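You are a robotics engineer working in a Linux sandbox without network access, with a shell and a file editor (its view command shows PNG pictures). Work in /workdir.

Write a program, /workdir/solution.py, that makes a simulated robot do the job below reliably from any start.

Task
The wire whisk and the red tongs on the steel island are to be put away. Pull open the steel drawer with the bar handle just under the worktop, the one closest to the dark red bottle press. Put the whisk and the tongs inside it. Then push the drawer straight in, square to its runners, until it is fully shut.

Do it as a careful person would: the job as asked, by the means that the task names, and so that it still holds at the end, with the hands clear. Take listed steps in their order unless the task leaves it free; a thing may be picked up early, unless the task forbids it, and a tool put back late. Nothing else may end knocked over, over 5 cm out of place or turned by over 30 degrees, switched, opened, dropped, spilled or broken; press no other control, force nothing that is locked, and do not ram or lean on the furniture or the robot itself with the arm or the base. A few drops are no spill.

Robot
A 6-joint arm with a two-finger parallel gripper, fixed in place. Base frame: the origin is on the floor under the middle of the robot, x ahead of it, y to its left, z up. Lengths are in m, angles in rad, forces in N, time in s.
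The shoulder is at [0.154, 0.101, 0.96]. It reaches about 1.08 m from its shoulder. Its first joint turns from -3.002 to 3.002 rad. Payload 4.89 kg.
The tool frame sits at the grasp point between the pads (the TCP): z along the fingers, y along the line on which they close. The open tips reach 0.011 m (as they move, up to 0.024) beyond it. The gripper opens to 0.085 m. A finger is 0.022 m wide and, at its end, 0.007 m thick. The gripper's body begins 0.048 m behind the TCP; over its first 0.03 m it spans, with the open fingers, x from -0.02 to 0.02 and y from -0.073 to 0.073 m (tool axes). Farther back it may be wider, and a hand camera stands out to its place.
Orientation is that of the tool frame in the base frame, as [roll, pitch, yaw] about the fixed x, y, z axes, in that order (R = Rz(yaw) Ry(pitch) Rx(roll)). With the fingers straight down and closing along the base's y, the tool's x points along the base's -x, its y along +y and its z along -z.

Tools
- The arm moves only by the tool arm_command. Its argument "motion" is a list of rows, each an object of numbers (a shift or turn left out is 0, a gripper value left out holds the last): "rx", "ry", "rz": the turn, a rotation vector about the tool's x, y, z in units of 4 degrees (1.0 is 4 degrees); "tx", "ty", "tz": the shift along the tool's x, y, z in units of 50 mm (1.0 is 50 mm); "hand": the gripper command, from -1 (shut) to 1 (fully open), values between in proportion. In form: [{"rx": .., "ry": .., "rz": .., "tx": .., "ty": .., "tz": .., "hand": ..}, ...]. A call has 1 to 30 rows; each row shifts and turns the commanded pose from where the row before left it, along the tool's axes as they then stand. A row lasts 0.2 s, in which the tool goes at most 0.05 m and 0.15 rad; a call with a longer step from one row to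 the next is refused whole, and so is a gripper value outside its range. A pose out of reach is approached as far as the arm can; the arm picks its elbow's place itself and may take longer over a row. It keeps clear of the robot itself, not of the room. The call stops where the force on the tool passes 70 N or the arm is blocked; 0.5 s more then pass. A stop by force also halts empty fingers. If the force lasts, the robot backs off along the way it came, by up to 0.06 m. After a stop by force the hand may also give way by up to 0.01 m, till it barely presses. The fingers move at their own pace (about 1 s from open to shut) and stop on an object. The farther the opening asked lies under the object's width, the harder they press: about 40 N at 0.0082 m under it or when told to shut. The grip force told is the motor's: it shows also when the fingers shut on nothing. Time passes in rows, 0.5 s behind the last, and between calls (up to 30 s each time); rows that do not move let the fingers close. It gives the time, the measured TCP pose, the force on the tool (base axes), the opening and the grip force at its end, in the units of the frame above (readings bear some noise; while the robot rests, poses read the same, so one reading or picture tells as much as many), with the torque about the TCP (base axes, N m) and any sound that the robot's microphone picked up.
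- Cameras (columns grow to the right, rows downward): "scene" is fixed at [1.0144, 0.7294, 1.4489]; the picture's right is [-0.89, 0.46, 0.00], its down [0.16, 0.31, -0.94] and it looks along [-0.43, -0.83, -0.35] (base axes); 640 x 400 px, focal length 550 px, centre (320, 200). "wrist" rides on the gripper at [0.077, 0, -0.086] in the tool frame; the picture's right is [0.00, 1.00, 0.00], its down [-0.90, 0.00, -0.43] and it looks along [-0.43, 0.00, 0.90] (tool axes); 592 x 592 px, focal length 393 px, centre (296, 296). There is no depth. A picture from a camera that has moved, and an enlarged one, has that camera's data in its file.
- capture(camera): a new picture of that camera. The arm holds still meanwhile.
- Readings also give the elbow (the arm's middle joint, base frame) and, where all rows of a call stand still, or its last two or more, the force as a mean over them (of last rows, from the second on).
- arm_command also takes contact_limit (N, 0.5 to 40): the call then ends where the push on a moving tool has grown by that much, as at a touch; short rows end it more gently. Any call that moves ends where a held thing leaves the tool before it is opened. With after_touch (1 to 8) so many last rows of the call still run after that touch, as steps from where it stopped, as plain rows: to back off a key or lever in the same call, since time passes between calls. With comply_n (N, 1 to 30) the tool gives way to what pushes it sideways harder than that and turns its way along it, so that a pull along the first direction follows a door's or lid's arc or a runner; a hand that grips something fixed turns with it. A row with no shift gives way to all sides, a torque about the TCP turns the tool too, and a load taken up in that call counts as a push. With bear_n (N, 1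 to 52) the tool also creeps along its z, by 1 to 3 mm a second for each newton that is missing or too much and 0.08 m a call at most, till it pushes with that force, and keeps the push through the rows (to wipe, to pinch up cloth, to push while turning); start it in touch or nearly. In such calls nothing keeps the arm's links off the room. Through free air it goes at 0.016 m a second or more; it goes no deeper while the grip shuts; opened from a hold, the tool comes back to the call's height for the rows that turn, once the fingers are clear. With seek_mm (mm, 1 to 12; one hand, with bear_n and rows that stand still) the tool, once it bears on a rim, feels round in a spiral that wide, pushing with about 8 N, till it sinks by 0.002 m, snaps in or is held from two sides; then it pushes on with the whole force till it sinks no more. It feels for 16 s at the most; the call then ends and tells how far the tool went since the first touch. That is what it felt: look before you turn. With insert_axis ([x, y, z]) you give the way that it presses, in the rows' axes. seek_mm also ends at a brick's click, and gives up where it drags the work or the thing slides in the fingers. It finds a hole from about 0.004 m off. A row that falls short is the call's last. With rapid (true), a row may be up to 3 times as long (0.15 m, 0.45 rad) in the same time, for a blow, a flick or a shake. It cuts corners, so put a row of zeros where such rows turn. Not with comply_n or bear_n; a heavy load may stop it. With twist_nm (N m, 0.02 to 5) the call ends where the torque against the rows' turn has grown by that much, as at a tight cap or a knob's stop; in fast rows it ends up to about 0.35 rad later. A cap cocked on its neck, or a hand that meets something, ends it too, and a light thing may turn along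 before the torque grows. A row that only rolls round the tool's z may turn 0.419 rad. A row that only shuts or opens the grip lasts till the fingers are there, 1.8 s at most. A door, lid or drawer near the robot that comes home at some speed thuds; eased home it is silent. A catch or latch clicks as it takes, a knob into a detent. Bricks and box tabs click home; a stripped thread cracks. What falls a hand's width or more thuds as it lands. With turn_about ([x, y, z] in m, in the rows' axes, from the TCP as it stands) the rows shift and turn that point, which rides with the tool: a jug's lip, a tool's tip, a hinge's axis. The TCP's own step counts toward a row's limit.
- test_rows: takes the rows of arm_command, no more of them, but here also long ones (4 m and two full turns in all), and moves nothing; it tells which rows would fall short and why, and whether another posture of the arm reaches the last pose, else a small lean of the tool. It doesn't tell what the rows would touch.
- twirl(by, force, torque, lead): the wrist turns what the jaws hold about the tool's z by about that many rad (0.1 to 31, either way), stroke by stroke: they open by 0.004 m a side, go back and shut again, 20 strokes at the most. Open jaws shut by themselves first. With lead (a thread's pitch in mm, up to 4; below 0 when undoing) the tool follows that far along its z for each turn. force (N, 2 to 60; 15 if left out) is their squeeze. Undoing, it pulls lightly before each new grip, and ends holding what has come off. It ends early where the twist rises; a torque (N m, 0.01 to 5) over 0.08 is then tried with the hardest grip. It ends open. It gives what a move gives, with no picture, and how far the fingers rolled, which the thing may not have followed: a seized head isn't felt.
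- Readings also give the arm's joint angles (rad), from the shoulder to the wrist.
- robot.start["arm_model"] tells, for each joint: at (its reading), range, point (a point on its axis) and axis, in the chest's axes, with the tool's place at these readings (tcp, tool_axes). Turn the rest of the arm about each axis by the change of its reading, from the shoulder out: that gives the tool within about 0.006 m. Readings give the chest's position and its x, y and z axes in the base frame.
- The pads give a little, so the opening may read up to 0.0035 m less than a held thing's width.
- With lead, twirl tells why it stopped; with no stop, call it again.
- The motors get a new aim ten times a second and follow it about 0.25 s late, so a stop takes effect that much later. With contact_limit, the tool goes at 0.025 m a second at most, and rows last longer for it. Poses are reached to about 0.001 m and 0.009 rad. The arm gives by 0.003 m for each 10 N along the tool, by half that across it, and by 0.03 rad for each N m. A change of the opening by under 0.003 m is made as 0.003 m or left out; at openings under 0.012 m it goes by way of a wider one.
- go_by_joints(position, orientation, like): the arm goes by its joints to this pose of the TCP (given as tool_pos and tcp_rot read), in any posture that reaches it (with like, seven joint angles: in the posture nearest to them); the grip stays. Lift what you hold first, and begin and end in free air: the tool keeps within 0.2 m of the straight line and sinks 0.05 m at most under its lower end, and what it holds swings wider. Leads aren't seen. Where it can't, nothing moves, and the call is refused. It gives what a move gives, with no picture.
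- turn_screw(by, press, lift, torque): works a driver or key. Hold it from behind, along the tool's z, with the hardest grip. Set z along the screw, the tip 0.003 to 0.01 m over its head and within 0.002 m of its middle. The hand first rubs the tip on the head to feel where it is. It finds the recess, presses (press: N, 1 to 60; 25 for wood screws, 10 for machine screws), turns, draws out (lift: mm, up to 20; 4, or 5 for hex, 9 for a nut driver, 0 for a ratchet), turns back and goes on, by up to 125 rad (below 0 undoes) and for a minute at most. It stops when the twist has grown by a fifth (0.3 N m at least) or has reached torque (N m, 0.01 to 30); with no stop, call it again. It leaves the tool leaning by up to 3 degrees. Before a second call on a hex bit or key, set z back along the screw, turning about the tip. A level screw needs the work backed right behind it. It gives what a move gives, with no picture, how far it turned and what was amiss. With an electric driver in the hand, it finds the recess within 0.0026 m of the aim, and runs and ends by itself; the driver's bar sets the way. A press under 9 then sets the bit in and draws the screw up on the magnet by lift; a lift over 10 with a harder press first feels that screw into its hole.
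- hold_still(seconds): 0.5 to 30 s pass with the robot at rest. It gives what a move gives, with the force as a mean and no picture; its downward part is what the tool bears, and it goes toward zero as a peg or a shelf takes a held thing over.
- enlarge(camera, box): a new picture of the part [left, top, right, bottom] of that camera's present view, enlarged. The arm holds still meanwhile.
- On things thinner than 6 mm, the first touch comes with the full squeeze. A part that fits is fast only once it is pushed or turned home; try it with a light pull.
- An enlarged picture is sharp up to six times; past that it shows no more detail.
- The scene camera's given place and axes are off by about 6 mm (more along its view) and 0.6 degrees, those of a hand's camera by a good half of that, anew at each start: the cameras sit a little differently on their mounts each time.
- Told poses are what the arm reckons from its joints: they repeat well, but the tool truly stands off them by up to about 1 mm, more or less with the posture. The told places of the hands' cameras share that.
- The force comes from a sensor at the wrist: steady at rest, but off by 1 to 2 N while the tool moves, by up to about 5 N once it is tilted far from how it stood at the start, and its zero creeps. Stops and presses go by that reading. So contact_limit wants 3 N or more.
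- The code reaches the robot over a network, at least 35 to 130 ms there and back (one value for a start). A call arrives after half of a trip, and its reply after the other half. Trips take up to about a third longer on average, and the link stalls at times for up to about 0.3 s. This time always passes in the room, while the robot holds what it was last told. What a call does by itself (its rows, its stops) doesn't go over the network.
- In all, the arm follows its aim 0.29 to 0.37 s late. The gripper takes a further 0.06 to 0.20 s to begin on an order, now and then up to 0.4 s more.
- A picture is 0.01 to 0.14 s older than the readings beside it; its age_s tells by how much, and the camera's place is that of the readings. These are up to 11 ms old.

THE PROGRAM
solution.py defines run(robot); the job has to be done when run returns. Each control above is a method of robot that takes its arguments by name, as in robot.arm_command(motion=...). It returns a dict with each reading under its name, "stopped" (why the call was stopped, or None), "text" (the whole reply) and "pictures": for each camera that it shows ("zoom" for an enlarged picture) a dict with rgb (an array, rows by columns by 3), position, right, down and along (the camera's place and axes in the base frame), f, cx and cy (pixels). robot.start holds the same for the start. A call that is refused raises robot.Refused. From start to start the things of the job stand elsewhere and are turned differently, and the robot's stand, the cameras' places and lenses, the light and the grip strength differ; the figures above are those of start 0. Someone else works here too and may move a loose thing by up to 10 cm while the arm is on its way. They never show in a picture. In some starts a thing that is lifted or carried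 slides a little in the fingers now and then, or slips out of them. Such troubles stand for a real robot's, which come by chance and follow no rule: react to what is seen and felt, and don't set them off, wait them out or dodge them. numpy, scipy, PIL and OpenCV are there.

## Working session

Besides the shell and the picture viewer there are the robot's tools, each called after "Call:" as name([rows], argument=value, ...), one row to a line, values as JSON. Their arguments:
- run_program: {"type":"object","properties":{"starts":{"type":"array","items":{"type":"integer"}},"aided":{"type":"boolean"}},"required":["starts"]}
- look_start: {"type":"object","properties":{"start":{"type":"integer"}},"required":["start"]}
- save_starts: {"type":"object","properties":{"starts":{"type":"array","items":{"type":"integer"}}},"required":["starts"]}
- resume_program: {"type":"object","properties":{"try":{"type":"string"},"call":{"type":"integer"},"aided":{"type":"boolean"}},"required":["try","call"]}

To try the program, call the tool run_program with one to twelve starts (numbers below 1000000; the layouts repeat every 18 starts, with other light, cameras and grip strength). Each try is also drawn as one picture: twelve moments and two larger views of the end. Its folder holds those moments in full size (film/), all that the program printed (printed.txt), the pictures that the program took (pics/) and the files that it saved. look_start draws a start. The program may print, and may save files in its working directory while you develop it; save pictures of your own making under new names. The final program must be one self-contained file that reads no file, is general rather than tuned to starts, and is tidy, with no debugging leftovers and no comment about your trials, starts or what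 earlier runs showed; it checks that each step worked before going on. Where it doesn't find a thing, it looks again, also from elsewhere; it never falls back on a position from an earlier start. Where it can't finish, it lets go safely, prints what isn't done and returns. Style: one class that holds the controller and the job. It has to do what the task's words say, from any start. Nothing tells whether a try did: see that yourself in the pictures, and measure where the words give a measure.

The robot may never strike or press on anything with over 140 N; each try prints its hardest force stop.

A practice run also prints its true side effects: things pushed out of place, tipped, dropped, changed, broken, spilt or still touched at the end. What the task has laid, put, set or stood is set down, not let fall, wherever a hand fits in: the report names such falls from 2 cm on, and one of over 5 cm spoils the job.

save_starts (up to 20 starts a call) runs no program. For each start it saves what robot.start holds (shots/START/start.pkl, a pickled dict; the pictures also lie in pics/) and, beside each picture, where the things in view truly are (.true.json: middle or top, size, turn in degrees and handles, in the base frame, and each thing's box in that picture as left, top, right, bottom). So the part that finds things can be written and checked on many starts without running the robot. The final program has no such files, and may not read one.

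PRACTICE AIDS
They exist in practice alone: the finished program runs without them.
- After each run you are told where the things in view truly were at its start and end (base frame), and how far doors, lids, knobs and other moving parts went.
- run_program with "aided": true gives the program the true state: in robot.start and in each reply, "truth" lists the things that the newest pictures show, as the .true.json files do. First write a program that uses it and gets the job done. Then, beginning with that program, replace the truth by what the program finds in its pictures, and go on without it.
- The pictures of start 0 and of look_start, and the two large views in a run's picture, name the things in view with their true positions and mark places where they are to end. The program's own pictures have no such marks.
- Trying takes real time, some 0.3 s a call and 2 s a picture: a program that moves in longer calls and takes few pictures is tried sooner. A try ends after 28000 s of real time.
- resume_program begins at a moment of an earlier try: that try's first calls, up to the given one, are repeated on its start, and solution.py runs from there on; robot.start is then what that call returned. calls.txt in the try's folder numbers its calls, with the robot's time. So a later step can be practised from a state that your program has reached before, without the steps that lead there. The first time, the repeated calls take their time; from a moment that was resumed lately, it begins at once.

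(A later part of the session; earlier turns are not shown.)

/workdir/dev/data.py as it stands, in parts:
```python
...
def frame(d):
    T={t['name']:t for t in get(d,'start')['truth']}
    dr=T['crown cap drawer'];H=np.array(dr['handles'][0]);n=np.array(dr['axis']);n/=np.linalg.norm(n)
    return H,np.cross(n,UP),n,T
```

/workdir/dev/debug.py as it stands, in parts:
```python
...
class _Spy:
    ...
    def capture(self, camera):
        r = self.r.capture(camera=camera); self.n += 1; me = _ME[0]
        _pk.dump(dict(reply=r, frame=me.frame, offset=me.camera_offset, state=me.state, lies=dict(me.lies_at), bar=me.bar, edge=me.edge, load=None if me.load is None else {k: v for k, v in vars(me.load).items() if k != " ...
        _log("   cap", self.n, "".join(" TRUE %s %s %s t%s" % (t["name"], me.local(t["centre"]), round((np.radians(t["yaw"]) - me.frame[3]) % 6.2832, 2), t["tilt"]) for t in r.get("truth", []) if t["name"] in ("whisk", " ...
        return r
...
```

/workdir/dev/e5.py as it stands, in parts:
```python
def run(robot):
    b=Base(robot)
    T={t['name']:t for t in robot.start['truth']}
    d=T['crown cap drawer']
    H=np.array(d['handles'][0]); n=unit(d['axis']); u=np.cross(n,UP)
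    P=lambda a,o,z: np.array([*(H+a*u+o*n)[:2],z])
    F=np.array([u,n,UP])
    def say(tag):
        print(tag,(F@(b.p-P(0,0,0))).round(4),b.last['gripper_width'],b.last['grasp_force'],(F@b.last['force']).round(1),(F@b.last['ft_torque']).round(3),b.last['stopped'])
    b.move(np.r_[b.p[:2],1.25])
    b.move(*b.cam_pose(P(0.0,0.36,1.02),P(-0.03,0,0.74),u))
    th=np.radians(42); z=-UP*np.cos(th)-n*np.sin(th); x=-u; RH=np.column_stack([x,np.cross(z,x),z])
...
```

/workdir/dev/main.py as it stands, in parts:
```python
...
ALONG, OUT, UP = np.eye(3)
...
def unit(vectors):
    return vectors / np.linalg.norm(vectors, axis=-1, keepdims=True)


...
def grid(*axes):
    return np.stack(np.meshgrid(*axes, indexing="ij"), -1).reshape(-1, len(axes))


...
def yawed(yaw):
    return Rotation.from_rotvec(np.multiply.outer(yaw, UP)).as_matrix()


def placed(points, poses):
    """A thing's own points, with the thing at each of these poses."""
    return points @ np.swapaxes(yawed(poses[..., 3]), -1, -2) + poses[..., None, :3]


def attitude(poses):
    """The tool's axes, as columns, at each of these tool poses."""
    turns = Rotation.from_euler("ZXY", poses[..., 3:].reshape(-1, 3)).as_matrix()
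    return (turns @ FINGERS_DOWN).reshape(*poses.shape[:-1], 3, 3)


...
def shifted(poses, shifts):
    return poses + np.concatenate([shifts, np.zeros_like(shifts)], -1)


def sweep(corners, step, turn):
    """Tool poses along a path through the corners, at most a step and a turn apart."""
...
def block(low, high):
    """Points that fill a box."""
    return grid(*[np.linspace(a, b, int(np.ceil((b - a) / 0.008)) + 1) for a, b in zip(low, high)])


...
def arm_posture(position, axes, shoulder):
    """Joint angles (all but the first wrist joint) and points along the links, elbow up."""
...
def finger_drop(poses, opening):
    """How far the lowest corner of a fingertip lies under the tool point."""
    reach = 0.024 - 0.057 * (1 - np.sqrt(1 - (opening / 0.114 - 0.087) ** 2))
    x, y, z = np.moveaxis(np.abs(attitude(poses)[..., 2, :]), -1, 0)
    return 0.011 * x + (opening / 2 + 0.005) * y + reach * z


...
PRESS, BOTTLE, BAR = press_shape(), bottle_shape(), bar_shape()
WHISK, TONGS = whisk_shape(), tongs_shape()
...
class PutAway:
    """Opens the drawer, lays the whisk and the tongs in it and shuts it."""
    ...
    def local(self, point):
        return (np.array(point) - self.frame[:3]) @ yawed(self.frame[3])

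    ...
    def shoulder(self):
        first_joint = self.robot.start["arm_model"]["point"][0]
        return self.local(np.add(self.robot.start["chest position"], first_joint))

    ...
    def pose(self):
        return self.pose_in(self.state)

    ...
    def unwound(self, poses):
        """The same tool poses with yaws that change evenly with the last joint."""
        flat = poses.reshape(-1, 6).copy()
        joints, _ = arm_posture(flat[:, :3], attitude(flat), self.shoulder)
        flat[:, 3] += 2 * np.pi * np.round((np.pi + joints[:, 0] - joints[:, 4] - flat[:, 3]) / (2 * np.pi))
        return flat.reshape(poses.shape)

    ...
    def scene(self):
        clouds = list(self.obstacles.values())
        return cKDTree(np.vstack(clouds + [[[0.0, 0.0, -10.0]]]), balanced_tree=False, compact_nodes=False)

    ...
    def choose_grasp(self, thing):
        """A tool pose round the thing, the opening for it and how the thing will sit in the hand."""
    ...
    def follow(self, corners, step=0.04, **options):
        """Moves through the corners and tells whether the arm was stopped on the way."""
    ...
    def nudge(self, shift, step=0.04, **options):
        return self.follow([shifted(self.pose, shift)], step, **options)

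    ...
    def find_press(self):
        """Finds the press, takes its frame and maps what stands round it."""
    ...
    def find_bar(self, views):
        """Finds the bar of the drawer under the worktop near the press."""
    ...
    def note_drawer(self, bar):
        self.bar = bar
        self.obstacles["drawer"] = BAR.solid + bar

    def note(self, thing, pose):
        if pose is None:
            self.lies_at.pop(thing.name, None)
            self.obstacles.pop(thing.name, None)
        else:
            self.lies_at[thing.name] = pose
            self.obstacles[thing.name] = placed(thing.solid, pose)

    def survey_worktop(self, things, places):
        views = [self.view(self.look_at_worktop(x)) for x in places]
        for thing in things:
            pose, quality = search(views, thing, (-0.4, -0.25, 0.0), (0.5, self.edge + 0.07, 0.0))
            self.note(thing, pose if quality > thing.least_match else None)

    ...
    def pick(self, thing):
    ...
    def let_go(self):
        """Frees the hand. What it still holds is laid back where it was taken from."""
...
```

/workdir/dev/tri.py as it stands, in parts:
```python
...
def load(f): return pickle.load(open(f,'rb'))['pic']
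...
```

View /workdir/runs/011_start9/film.png

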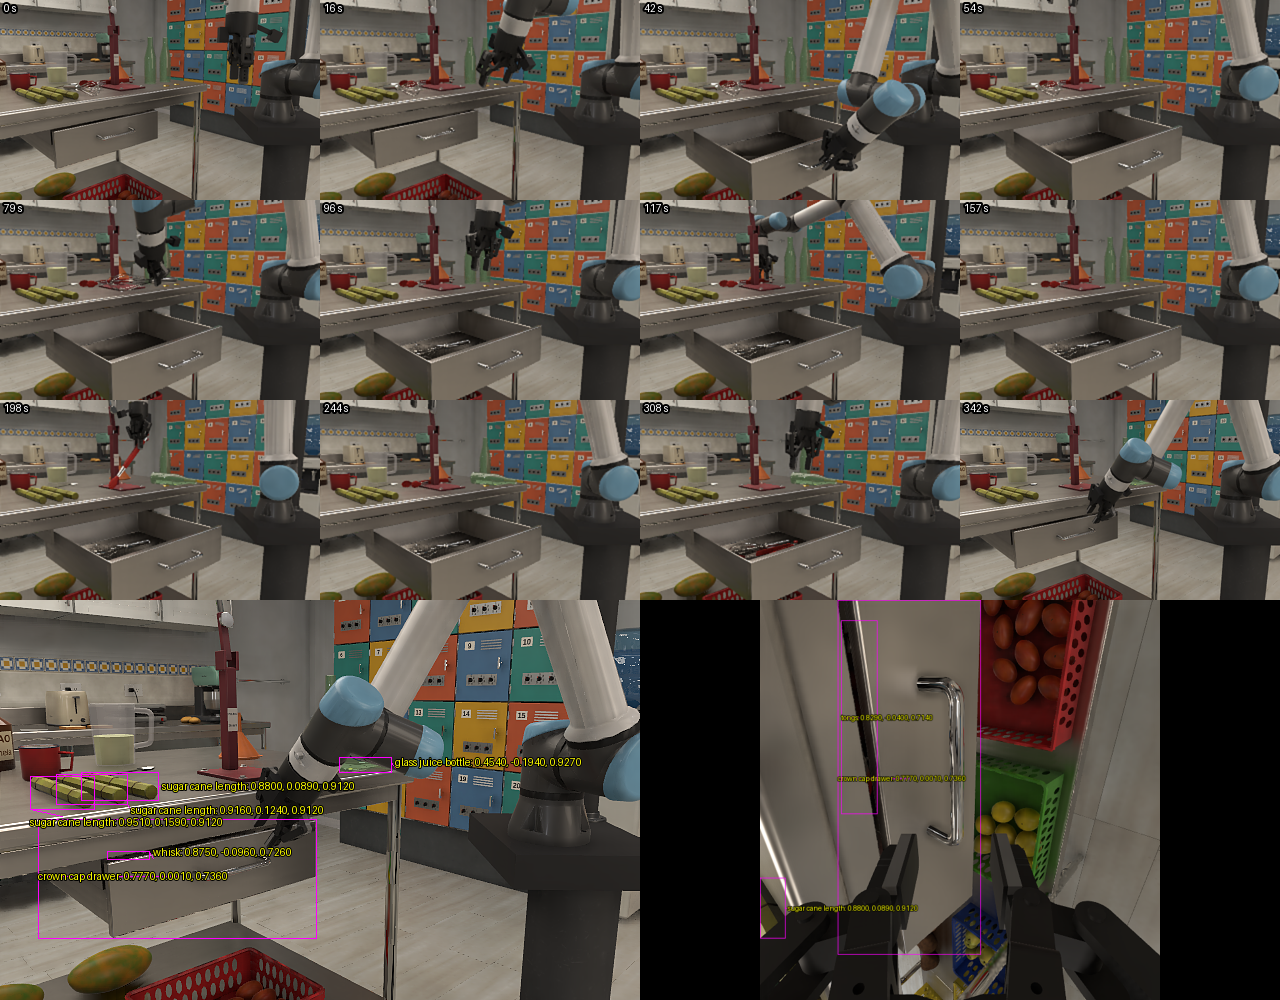

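```bash
cd /workdir && cat > dev/e6.py <<'EOF'
def _exp(self):
    self.find_bar(self.find_press())
    for thing,hs in ((WHISK,(-0.085,-0.06,-0.035,-0.015)),(TONGS,(0.06,0.08,0.10,0.13,0.16,0.19,0.22))):
        for h in hs:
            thing.holds=np.array([h])
            try:
                self.survey_worktop([WHISK,TONGS],(0.17,))
                f0=self.robot.hold_still(seconds=0.5)
                self.pick(thing)
                self.nudge(0.06*UP,0.03)
                out=[]
                for w in (0.5,4):
                    r=self.robot.hold_still(seconds=w)
                    t=[t for t in self.robot.capture(camera='wrist')['truth'] if t['name']==thing.name]
                    out.append((t[0]['tilt'],round(self.local(t[0]['centre'])[2]-self.pose[2],3)) if t else None)
                print(thing.name,h,'w',self.opening,self.state['grasp_force'],out,r['mean force'],r['ft_torque'])
                self.let_go()
                r=self.robot.hold_still(seconds=2); print('     empty',r['mean force'],r['ft_torque'])
            except RuntimeError as e:
                print(thing.name,h,e); self.let_go()
PutAway.run=_exp
EOF
cat dev/main.py dev/debug.py dev/e6.py > solution.py
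cat > dev/sim.py <<'EOF'
from main import *
import pickle,json,time
np.set_printoptions(linewidth=200,suppress=True,precision=3)
class R: pass
def setup(s,opened=True):
    r=R(); r.start=pickle.load(open(f'/workdir/shots/{s}/start.pkl','rb'))
    T={t['name']:t for t in json.load(open(f'/workdir/shots/{s}/pics/000_scene.true.json'))['things']}
    dr=T['crown cap drawer'];H=np.array(dr['handles'][0]);n=unit(np.array(dr['axis']));u=np.cross(n,UP)
    me=PutAway(r); me.frame=np.r_[(H-0.15*u-0.195*n)[:2],0.9,np.arctan2(u[1],u[0])]
    me.edge=0.165
    me.obstacles=dict(press=PRESS.solid,edge=block((-0.45,.165,-.075),(0.7,.165,0)),unsurveyed=block((-0.6,-0.26,0.0),(0.6,-0.26,0.2)),
      worktop=np.vstack([placed(BOTTLE.solid,np.array([x,-.016,0,0])) for x in(-.18,-.28)]+[block((x-.012,-.12,.012),(x+.012,.13,.025)) for x in(.285,.335,.385)]),
      contents=np.vstack([block((x-.015,y-.015,-.198),(x+.015,y+.015,-.195)) for x in(.035,.095,.165,.232) for y in(.302,.38)]))
    me.note_drawer(np.array([.15,.515 if opened else .195,-.135]))
    for th,off in((WHISK,[-0.023,0,0]),(TONGS,[-0.126,-0.016,0])):
        if th.name in T:
            y=np.radians(T[th.name]['yaw']); me.note(th,np.r_[me.local(np.r_[T[th.name]['centre'][:2],0.9]+yawed(y)@off),y-me.frame[3]])
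    return me
def put(me,pose,w):
    Rm=yawed(me.frame[3])@attitude(pose)
    me.state=dict(me.state,tool_pos=placed(pose[:3],me.frame)[0],tcp_rot=Rotation.from_matrix(Rm).as_euler('xyz'),gripper_width=w)
EOF
cd dev; cat > t8.py <<'EOF'
from sim import *
me=setup(9); me.note(WHISK,None); me.note(TONGS,np.array([-0.131,-0.105,0,-0.01])); pose=me.lies_at['tongs']; sc=me.scene()
for a in np.arange(0.02,0.26,0.01):
    out=[]
    for mr in (15,20,30):
        flip,roll,pitch=grid([0,np.pi],np.radians(np.arange(-mr,mr+1,5)),np.radians(np.arange(-49,50,7))).T
        at=np.full(len(flip),a); opening=np.minimum(TONGS.width(at)+0.016,0.085)
        poses=np.c_[placed(np.outer(at,ALONG),pose),pose[3]+flip,roll,pitch]
        height=0.002+np.maximum(finger_drop(poses,opening),finger_drop(poses,0.02)); f=attitude(poses)[...,2]
        poses[:,:3]+=0.013*UP+f*((height-0.013)/f[:,2])[:,None]; poses=me.unwound(poses)
        room=np.min([me.room(shifted(poses,r*UP),sc,opening,True) for r in(0,.02,.05,.11)],0); i=room.argmax()
        out.append(f'{room[i]:5.2f} f{flip[i]:.0f} r{np.degrees(roll[i]):3.0f} p{np.degrees(pitch[i]):3.0f}')
    print(round(a,2),out)
EOF
python3 t8.py
```

```text
0.02 [' 0.92 f0 r 15 p -7', ' 0.92 f0 r 15 p -7', ' 0.92 f0 r 15 p -7']
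0.03 [' 0.91 f0 r 15 p -7', ' 0.91 f0 r 15 p -7', ' 0.91 f0 r 15 p -7']
0.04 [' 0.94 f0 r 15 p -7', ' 0.94 f0 r 15 p -7', ' 0.94 f0 r 15 p -7']
0.05 [' 0.94 f3 r-15 p  7', ' 0.94 f3 r-15 p  7', ' 0.94 f3 r-15 p  7']
0.06 [' 0.86 f0 r 15 p-14', ' 0.86 f0 r 15 p-14', ' 0.86 f0 r 15 p-14']
0.07 [' 0.87 f0 r 15 p-14', ' 0.87 f0 r 15 p-14', ' 0.87 f0 r 15 p-14']
0.08 [' 0.55 f3 r-15 p 21', ' 0.82 f0 r 20 p-21', ' 0.82 f0 r 20 p-21']
0.09 [' 0.60 f3 r-15 p 21', ' 0.82 f0 r 20 p-21', ' 0.82 f0 r 20 p-21']
0.1 [' 0.66 f0 r 15 p-21', ' 0.81 f0 r 20 p-21', ' 0.81 f0 r 20 p-21']
0.11 [' 0.40 f0 r 15 p-21', ' 0.69 f0 r 20 p-28', ' 0.69 f0 r 20 p-28']
0.12 [' 0.19 f3 r-15 p 28', ' 0.47 f0 r 20 p-28', ' 0.47 f0 r 20 p-28']
0.13 ['-0.26 f0 r 15 p-35', ' 0.19 f3 r-20 p 35', ' 0.47 f0 r 25 p-49']
0.14 ['-0.43 f3 r-15 p 35', '-0.13 f3 r-20 p 35', ' 0.28 f0 r 25 p-49']
0.15 ['-0.61 f0 r 15 p-28', '-0.33 f0 r 20 p-42', ' 0.10 f0 r 30 p-49']
0.16 ['-0.59 f0 r 15 p 21', '-0.40 f3 r-20 p 14', ' 0.09 f0 r 30 p-49']
0.17 ['-0.53 f0 r-15 p 49', '-0.27 f0 r-20 p 49', ' 0.18 f3 r 30 p-49']
0.18 ['-0.41 f0 r-15 p 49', ' 0.01 f3 r 20 p-49', ' 0.17 f3 r 30 p-49']
0.19 ['-0.25 f3 r 15 p-49', ' 0.05 f0 r-20 p 49', ' 0.53 f3 r 30 p-49']
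0.2 ['-0.04 f0 r-15 p 49', ' 0.31 f3 r 20 p-49', ' 0.62 f3 r 25 p-49']
0.21 ['-0.17 f0 r-15 p 42', ' 0.52 f3 r 20 p-49', ' 0.59 f0 r-25 p 49']
0.22 [' 0.01 f3 r-15 p 35', ' 0.37 f0 r-20 p 42', ' 0.65 f3 r 25 p-42']
0.23 [' 0.17 f0 r-15 p 42', ' 0.52 f0 r-20 p 42', ' 0.52 f3 r 30 p-42']
0.24 [' 0.01 f3 r 15 p-35', ' 0.37 f3 r 20 p-42', ' 0.43 f0 r-30 p 35']
0.25 [' 0.15 f0 r-15 p 35', ' 0.31 f3 r 20 p-35', ' 0.39 f0 r-30 p -7']
```

Call:
run_program(starts=[2], aided=true)

```text
start 2: the program ran to its end; ended at 450 s after 261 calls; force stops 0; side effects: none; picture: runs/012_start2/film.png
truly, at the start (base frame, m): crown cap drawer middle [0.55, -0.648, 0.736], slid to 0.0 (shut 0.0, open 0.32); whisk middle [0.59, -0.652, 0.927], turned 81.0 degrees; tongs middle [0.496, -0.675, 0.915], turned 90.0 degrees; capper lever middle [0.4, -0.745, 1.298], turned to 100.0 degrees (shut 100.0, open -4.0); glass juice bottle middle [0.22, -0.68, 1.01], turned -180.0 degrees
truly, at the end (base frame, m): crown cap drawer middle [0.55, -0.648, 0.736], slid to 0.0 (shut 0.0, open 0.32); whisk middle [0.596, -0.654, 0.927], turned 79.0 degrees; tongs middle [0.493, -0.671, 0.915], turned 94.0 degrees; sugar cane length middle [0.685, -0.659, 0.912], turned -176.0 degrees; sugar cane length middle [0.735, -0.66, 0.912], turned -178.0 degrees; glass juice bottle middle [0.22, -0.68, 1.01], turned -180.0 degrees; sugar cane length middle [0.785, -0.66, 0.912], turned -180.0 degrees; capper lever middle [0.4, -0.745, 1.298], turned to 100.0 degrees (shut 100.0, open -4.0); coffee spoon middle [0.581, -0.86, 0.903], turned -165.0 degrees; glass juice bottle middle [0.12, -0.68, 1.01], turned -180.0 degrees; coffee cup middle [0.728, -0.889, 0.934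], turned 140.0 degrees
truly, parts that move: crown cap drawer slides from 0 (shut) to 320 (open) mm: 0 at the start, 0 to 0 on the way, 0 at the end; capper lever turns from 100 (shut) to -4 (open) degrees: 100 at the start, 100 to 100 on the way, 100 at the end; cane syrup pump slides from 0 (shut) to 13 (open) mm: -0 at the start, -0 to -0 on the way, -0 at the end
whisk -0.085 w 0.0208 22.7 [(0, np.float64(-0.004)), (0, np.float64(-0.004))] [1.94, -0.2, -0.31] [0.01, 0.21, -0.16]
     empty [1.98, -0.26, 0.55] [0.06, 0.21, -0.18]
whisk -0.06 w 0.0208 22.5 [(0, np.float64(-0.005)), (0, np.float64(-0.005))] [1.88, -0.19, -0.75] [0.02, 0.19, -0.17]
     empty [2.17, -0.4, 0.06] [0.05, 0.24, -0.19]
whisk -0.035 w 0.0204 22.7 [(1, np.float64(-0.003)), (1, np.float64(-0.003))] [1.22, -0.25, -1.05] [-0.01, 0.15, -0.08]
     empty [1.68, -0.3, 0.21] [0.02, 0.21, -0.12]
whisk -0.015 w 0.0199 22.5 [(1, np.float64(-0.003)), (1, np.float64(-0.003))] [1.25, -0.55, -1.04] [0.1, 0.14, -0.08]
     empty [1.21, -0.35, 0.0] [0.07, 0.14, -0.08]
tongs 0.06 w 0.0145 22.7 [(5, np.float64(-0.015)), (5, np.float64(-0.015))] [1.4, -0.26, -1.38] [-0.06, 0.15, -0.1]
     empty [1.5, -0.32, -0.13] [0.05, 0.17, -0.13]
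tongs 0.08 w 0.0137 22.6 [(5, np.float64(-0.015)), (5, np.float64(-0.015))] [1.16, -0.7, -1.52] [-0.01, 0.11, -0.06]
     empty [1.08, -0.51, 0.07] [0.06, 0.11, -0.06]
tongs 0.1 w 0.0128 21.5 [(0, np.float64(-0.014)), (0, np.float64(-0.014))] [1.43, -0.23, -1.48] [-0.03, 0.14, -0.07]
     empty [1.38, 0.12, 0.01] [-0.01, 0.14, -0.08]
tongs 0.13 w 0.012 22.8 [(6, np.float64(-0.015)), (6, np.float64(-0.015))] [0.85, -0.75, -1.34] [0.07, 0.08, -0.01]
     empty [0.69, -0.62, -0.25] [0.03, 0.06, -0.01]
tongs 0.16 w 0.0107 22.1 [(9, np.float64(-0.016)), (10, np.float64(-0.016))] [1.32, -0.57, -1.45] [0.07, 0.17, -0.06]
     empty [1.36, -0.32, -0.11] [0.0, 0.18, -0.05]
tongs 0.19 w 0.0101 23.1 [(10, np.float64(-0.014)), (10, np.float64(-0.014))] [0.99, -0.8, -1.43] [0.12, 0.14, -0.02]
     empty [0.82, -0.81, -0.11] [0.09, 0.07, -0.02]
tongs 0.22 the fingers missed the tongs
```

```bash
cd /workdir && sed -n '60,85p' runs/011_start9/calls.txt | cut -c1-150; ls runs/011_start9/film; cd dev; cat > t9.py <<'EOF'
from sim import *
me=setup(9); me.note(WHISK,None); me.note(TONGS,np.array([-0.132,-0.113,0,0.104])); put(me,np.array([-0.054,0.131,0.324,1.571,0,0.21]),0.085)
ld=me.choose_grasp(TONGS); print(ld.grasp, ld.balls); ld.width=0.014; me.load=ld; me.note(TONGS,None)
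C=np.array([[-0.075,-0.111,0.08,0.104,0.264,-0.123],[-0.354,-0.114,0.287,-0.372,0.119,-0.256],[-0.146,0.072,0.275,0.542,0.4,-0.013],[0.055,0.143,0.162,-0.112,-0.009,-0.106]])
P=sweep(C,0.03,0.09); allo=me.obstacles; out=[]
for k in('press','worktop','unsurveyed'):
    me.obstacles={k:allo[k]}; out.append(me.room(P,me.scene(),0.014))
j,_=arm_posture(P[:,:3],attitude(P),me.shoulder)
print(np.c_[P,np.array(out).T,j])
EOF
python3 t9.py
```

```text
60 147.8 s arm_command
61 148.7 s arm_command
62 150.2 s arm_command
63 151.3 s arm_command
64 157.0 s arm_command
65 159.1 s arm_command
66 159.2 s capture
67 161.3 s arm_command
68 161.4 s capture
69 167.7 s arm_command
70 168.6 s arm_command
71 168.6 s capture
72 170.2 s arm_command
73 171.4 s arm_command
74 174.2 s arm_command
75 175.8 s arm_command
76 177.1 s arm_command
77 197.6 s arm_command
78 199.7 s arm_command
79 201.4 s arm_command
80 203.3 s arm_command
81 204.9 s arm_command
82 230.2 s arm_command
83 231.5 s arm_command
84 232.4 s arm_command
85 234.5 s arm_command
00_0s.png
01_16s.png
02_42s.png
03_54s.png
04_79s.png
05_96s.png
06_117s.png
07_157s.png
08_198s.png
09_244s.png
10_308s.png
11_342s.png
[-0.074 -0.112  0.03   0.104  0.262 -0.122] [[-0.069  0.     0.     0.007  0.014  0.018]
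 [-0.045 -0.     0.     0.01   0.014  0.018]
 [-0.021  0.     0.     0.013  0.015  0.018]
 [ 0.002  0.     0.     0.016  0.015  0.018]
 [ 0.026  0.     0.     0.019  0.015  0.018]
 [ 0.05  -0.     0.     0.022  0.016  0.018]
 [ 0.074 -0.     0.     0.025  0.016  0.018]
 [ 0.098  0.     0.     0.028  0.017  0.018]
 [ 0.122  0.     0.     0.031  0.017  0.018]
 [ 0.146 -0.     0.     0.034  0.017  0.018]
 [ 0.17   0.     0.     0.037  0.018  0.018]
 [ 0.194  0.     0.     0.04   0.018  0.018]]
[[-0.075 -0.111  0.08   0.104  0.264 -0.123  0.737  1.5    1.5   -1.396  0.631  1.109  1.43   1.64 ]
 [-0.098 -0.111  0.097  0.064  0.252 -0.134  0.827  1.5    1.5   -1.434  0.59   1.133  1.419  1.642]
 [-0.121 -0.112  0.114  0.025  0.24  -0.145  1.041  1.5    1.5   -1.473  0.552  1.152  1.409  1.643]
 [-0.145 -0.112  0.132 -0.015  0.228 -0.156  1.369  1.5    1.5   -1.512  0.517  1.165  1.398  1.643]
 [-0.168 -0.112  0.149 -0.055  0.216 -0.167  1.5    1.5    1.5   -1.552  0.485  1.173  1.388  1.643]
 [-0.191 -0.112  0.166 -0.094  0.204 -0.178  1.5    1.5    1.5   -1.593  0.456  1.175  1.378  1.643]
 [-0.214 -0.113  0.183 -0.134  0.192 -0.19   1.5    1.5    1.5   -1.633  0.43   1.172  1.368  1.642]
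 [-0.238 -0.113  0.201 -0.174  0.179 -0.201  1.5    1.5    1.5   -1.674  0.407  1.163  1.358  1.641]
 [-0.261 -0.113  0.218 -0.213  0.167 -0.212  1.5    1.5    1.5   -1.716  0.388  1.15   1.348  1.64 ]
 [-0.284 -0.113  0.235 -0.253  0.155 -0.223  1.5    1.5    1.5   -1.757  0.372  1.131  1.338  1.639]
 [-0.307 -0.114  0.253 -0.293  0.143 -0.234  1.5    1.5    1.5   -1.798  0.36   1.108  1.328  1.638]
 [-0.331 -0.114  0.27  -0.332  0.131 -0.245  1.5    1.5    1.5   -1.839  0.352  1.079  1.318  1.637]
 [-0.354 -0.114  0.287 -0.372  0.119 -0.256  1.5    1.5    1.5   -1.879  0.347  1.044  1.308  1.636]
 [-0.335 -0.097  0.286 -0.289  0.145 -0.234  1.5    1.5    1.5   -1.846  0.334  1.054  1.335  1.584]
 [-0.316 -0.08   0.285 -0.206  0.17  -0.212  1.5    1.5    1.5   -1.81   0.321  1.064  1.365  1.537]
 [-0.297 -0.063  0.284 -0.123  0.196 -0.19   1.5    1.5    1.5   -1.771  0.309  1.075  1.397  1.493]
 [-0.278 -0.046  0.283 -0.04   0.221 -0.168  1.5    1.5    1.5   -1.729  0.297  1.088  1.43   1.454]
 [-0.259 -0.029  0.282  0.043  0.247 -0.146  1.3    1.5    1.5   -1.683  0.285  1.101  1.465  1.419]
 [-0.241 -0.013  0.28   0.127  0.272 -0.123  1.5    1.5    1.5   -1.635  0.274  1.115  1.5    1.387]
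 [-0.222  0.004  0.279  0.21   0.298 -0.101  1.5    1.5    1.5   -1.583  0.263  1.129  1.536  1.359]
 [-0.203  0.021  0.278  0.293  0.323 -0.079  1.5    1.5    1.5   -1.528  0.253  1.143  1.573  1.334]
 [-0.184  0.038  0.277  0.376  0.349 -0.057  1.5    1.5    1.5   -1.471  0.244  1.157  1.609  1.311]
 [-0.165  0.055  0.276  0.459  0.374 -0.035  1.5    1.5    1.5   -1.411  0.237  1.17   1.645  1.292]
 [-0.146  0.072  0.275  0.542  0.4   -0.013  1.5    1.5    1.5   -1.349  0.231  1.182  1.681  1.275]
 [-0.124  0.08   0.262  0.469  0.355 -0.023  1.5    1.5    1.5   -1.328  0.205  1.244  1.626  1.358]
 [-0.101  0.088  0.25   0.397  0.309 -0.034  1.5    1.5    1.5   -1.304  0.179  1.309  1.577  1.447]
 [-0.079  0.096  0.237  0.324  0.264 -0.044  1.5    1.5    1.5   -1.277  0.154  1.374  1.535  1.542]
 [-0.057  0.104  0.225  0.251  0.218 -0.054  1.5    1.5    1.5   -1.245  0.13   1.439  1.501  1.644]
 [-0.034  0.111  0.212  0.179  0.173 -0.065  1.5    1.5    1.5   -1.209  0.111  1.502  1.476  1.752]
 [-0.012  0.119  0.2    0.106  0.127 -0.075  1.5    1.5    1.5   -1.169  0.096  1.562  1.462  1.866]
 [ 0.01   0.127  0.187  0.033  0.082 -0.085  1.5    1.5    1.5   -1.124  0.088  1.616  1.46   1.986]
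 [ 0.033  0.135  0.175 -0.039  0.036 -0.096  1.5    1.5    1.5   -1.074  0.088  1.663  1.47   2.109]
 [ 0.055  0.143  0.162 -0.112 -0.009 -0.106  1.5    1.5    1.5   -1.02   0.096  1.701  1.493  2.236]]
```

```bash
cd /workdir && cat > dev/e7.py <<'EOF'
def _exp(self):
    self.frame=np.array([0.679,-0.116,0.901,0.791])
    self.state=self.robot.hold_still(seconds=0.5)
    C=np.array([self.pose,[-0.354,-0.114,0.287,-0.372,0.119,-0.256],[-0.146,0.072,0.275,0.542,0.4,-0.013],[0.055,0.143,0.162,-0.112,-0.009,-0.106]])
    for p in sweep(C,0.06,0.2):
        self.follow([p],0.03)
        r=self.robot.r.capture(camera='scene')
        print(self.state['time'],p[:3],self.opening,self.state['grasp_force'],self.state['force'],self.state['stopped'],[(t['name'][:6],t['tilt']) for t in r['truth'] if t['name'] in('tongs','glass juice bottle')],[l for l in self.state['text'].split('\n') if 'heard' in l])
PutAway.run=_exp
EOF
sed 's/self.robot.start\["arm_model"\]\["point"\]\[0\]/[0.06,0,0]/' dev/main.py | cat - dev/debug.py dev/e7.py > solution.py
```

```text
(no output)
```

Call:
resume_program(try="011_start9", call=76, aided=true)

```text
start 9: the program ran to its end; ended at 199 s after 35 calls; force stops 0; side effects: juice bottle tipped; crown cap tipped; crown cap on the floor; juice bottle was pushed out of place; crown cap was pushed out of place; tongs is still touched; picture: runs/013_start9/film.png
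truly, at the start (base frame, m): crown cap drawer middle [0.777, 0.001, 0.736], slid to 0.0 (shut 0.0, open 0.32); whisk middle [0.813, 0.035, 0.927], turned 135.0 degrees; tongs middle [0.742, -0.182, 0.917], turned 45.0 degrees
truly, at the end (base frame, m): crown cap drawer middle [0.552, 0.226, 0.736], slid to 0.318 (shut 0.0, open 0.32); whisk middle [0.648, 0.131, 0.726], turned 45.0 degrees; island drawer3 top [0.613, 0.165, 0.699], turned -135.0 degrees; tongs middle [0.666, 0.06, 1.007], turned 29.0 degrees; glass juice bottle middle [0.526, -0.115, 0.927], turned 33.0 degrees; sugar cane length middle [0.88, 0.089, 0.912], turned -131.0 degrees; capper lever middle [0.739, -0.174, 1.298], turned to 100.0 degrees (shut 100.0, open -4.0); sugar cane length middle [0.916, 0.124, 0.912], turned -133.0 degrees; glass juice bottle middle [0.495, -0.325, 1.01], turned -135.0 degrees; sugar cane length middle [0.951, 0.159, 0.912], turned -135.0 degrees; spare crown cap middle [0.494, 0.121, 0.701], turned 135.0 degrees; coffee spoon middle [0.948, -0.127, 0.903], turned -120.0 degrees; spare crown cap middle [0.525, 0.169, 0.701], turned 135.0 degrees; spare crown cap middle [0.578, 0.222, 0.701], turned 135.0 degrees; spare crown cap middle [0.446, 0.181, 0.701], turned 135.0 degrees; spare crown cap middle [0.494, 0.222, 0.701], turned 135.0 degrees
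truly, parts that move: crown cap drawer slides from 0 (shut) to 320 (open) mm: 0 at the start, 0 to 320 on the way, 318 at the end; capper lever turns from 100 (shut) to -4 (open) degrees: 100 at the start, 100 to 100 on the way, 100 at the end
179.1 [-0.075 -0.112  0.08 ] 0.0143 35.6 [-0.3, 0.4, -2.0] None [('tongs', 15), ('glass ', 0), ('glass ', 0)] []
180.3 [-0.121 -0.112  0.115] 0.0169 14.5 [0.9, -1.2, -2.1] None [('tongs', 27), ('glass ', 0), ('glass ', 0)] []
181.5 [-0.168 -0.112  0.149] 0.014 35.8 [-0.7, 0.5, -1.2] None [('tongs', 26), ('glass ', 0), ('glass ', 0)] []
182.7 [-0.214 -0.113  0.184] 0.014 35.6 [-0.8, 0.1, -1.2] None [('tongs', 24), ('glass ', 0), ('glass ', 0)] []
183.9 [-0.261 -0.113  0.218] 0.014 35.9 [-1.0, 0.2, -1.5] None [('tongs', 26), ('glass ', 0), ('glass ', 0)] []
185.1 [-0.307 -0.114  0.253] 0.014 35.8 [-1.0, 0.4, -1.4] None [('tongs', 25), ('glass ', 0), ('glass ', 0)] []
186.3 [-0.354 -0.114  0.287] 0.014 36.0 [-1.1, -0.1, -1.4] None [('tongs', 23), ('glass ', 0), ('glass ', 0)] []
187.6 [-0.312 -0.077  0.285] 0.014 36.1 [-0.9, 0.0, -1.0] None [('tongs', 30), ('glass ', 0), ('glass ', 0)] []
189.0 [-0.271 -0.04   0.282] 0.014 35.6 [-1.0, 0.3, -1.0] None [('tongs', 34), ('glass ', 0), ('glass ', 4)] []
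190.4 [-0.229 -0.002  0.28 ] 0.014 35.6 [-0.2, 0.4, -1.5] None [('tongs', 37), ('glass ', 0), ('glass ', 29)] []
191.8 [-0.188  0.035  0.277] 0.014 35.6 [0.0, 0.5, -1.3] None [('tongs', 41), ('glass ', 0), ('glass ', 91)] ['heard: thud']
193.2 [-0.146  0.072  0.275] 0.014 35.7 [0.2, 1.1, -1.9] None [('tongs', 45), ('glass ', 0), ('glass ', 91)] []
194.4 [-0.106  0.086  0.252] 0.014 36.2 [0.0, 0.4, -1.5] None [('tongs', 42), ('glass ', 91), ('glass ', 0)] []
195.6 [-0.066  0.1    0.23 ] 0.014 35.9 [-0.1, 0.7, -1.6] None [('tongs', 39), ('glass ', 91), ('glass ', 0)] []
196.8 [-0.025  0.115  0.207] 0.014 35.6 [-0.8, 0.1, -1.6] None [('tongs', 37), ('glass ', 91), ('glass ', 0)] []
198.0 [0.015 0.129 0.185] 0.014 36.0 [-0.9, 0.6, -1.3] None [('tongs', 36), ('glass ', 91), ('glass ', 0)] []
199.2 [0.055 0.143 0.162] 0.014 35.7 [-0.9, 0.1, -1.5] None [('tongs', 34), ('glass ', 91), ('glass ', 0)] []
```

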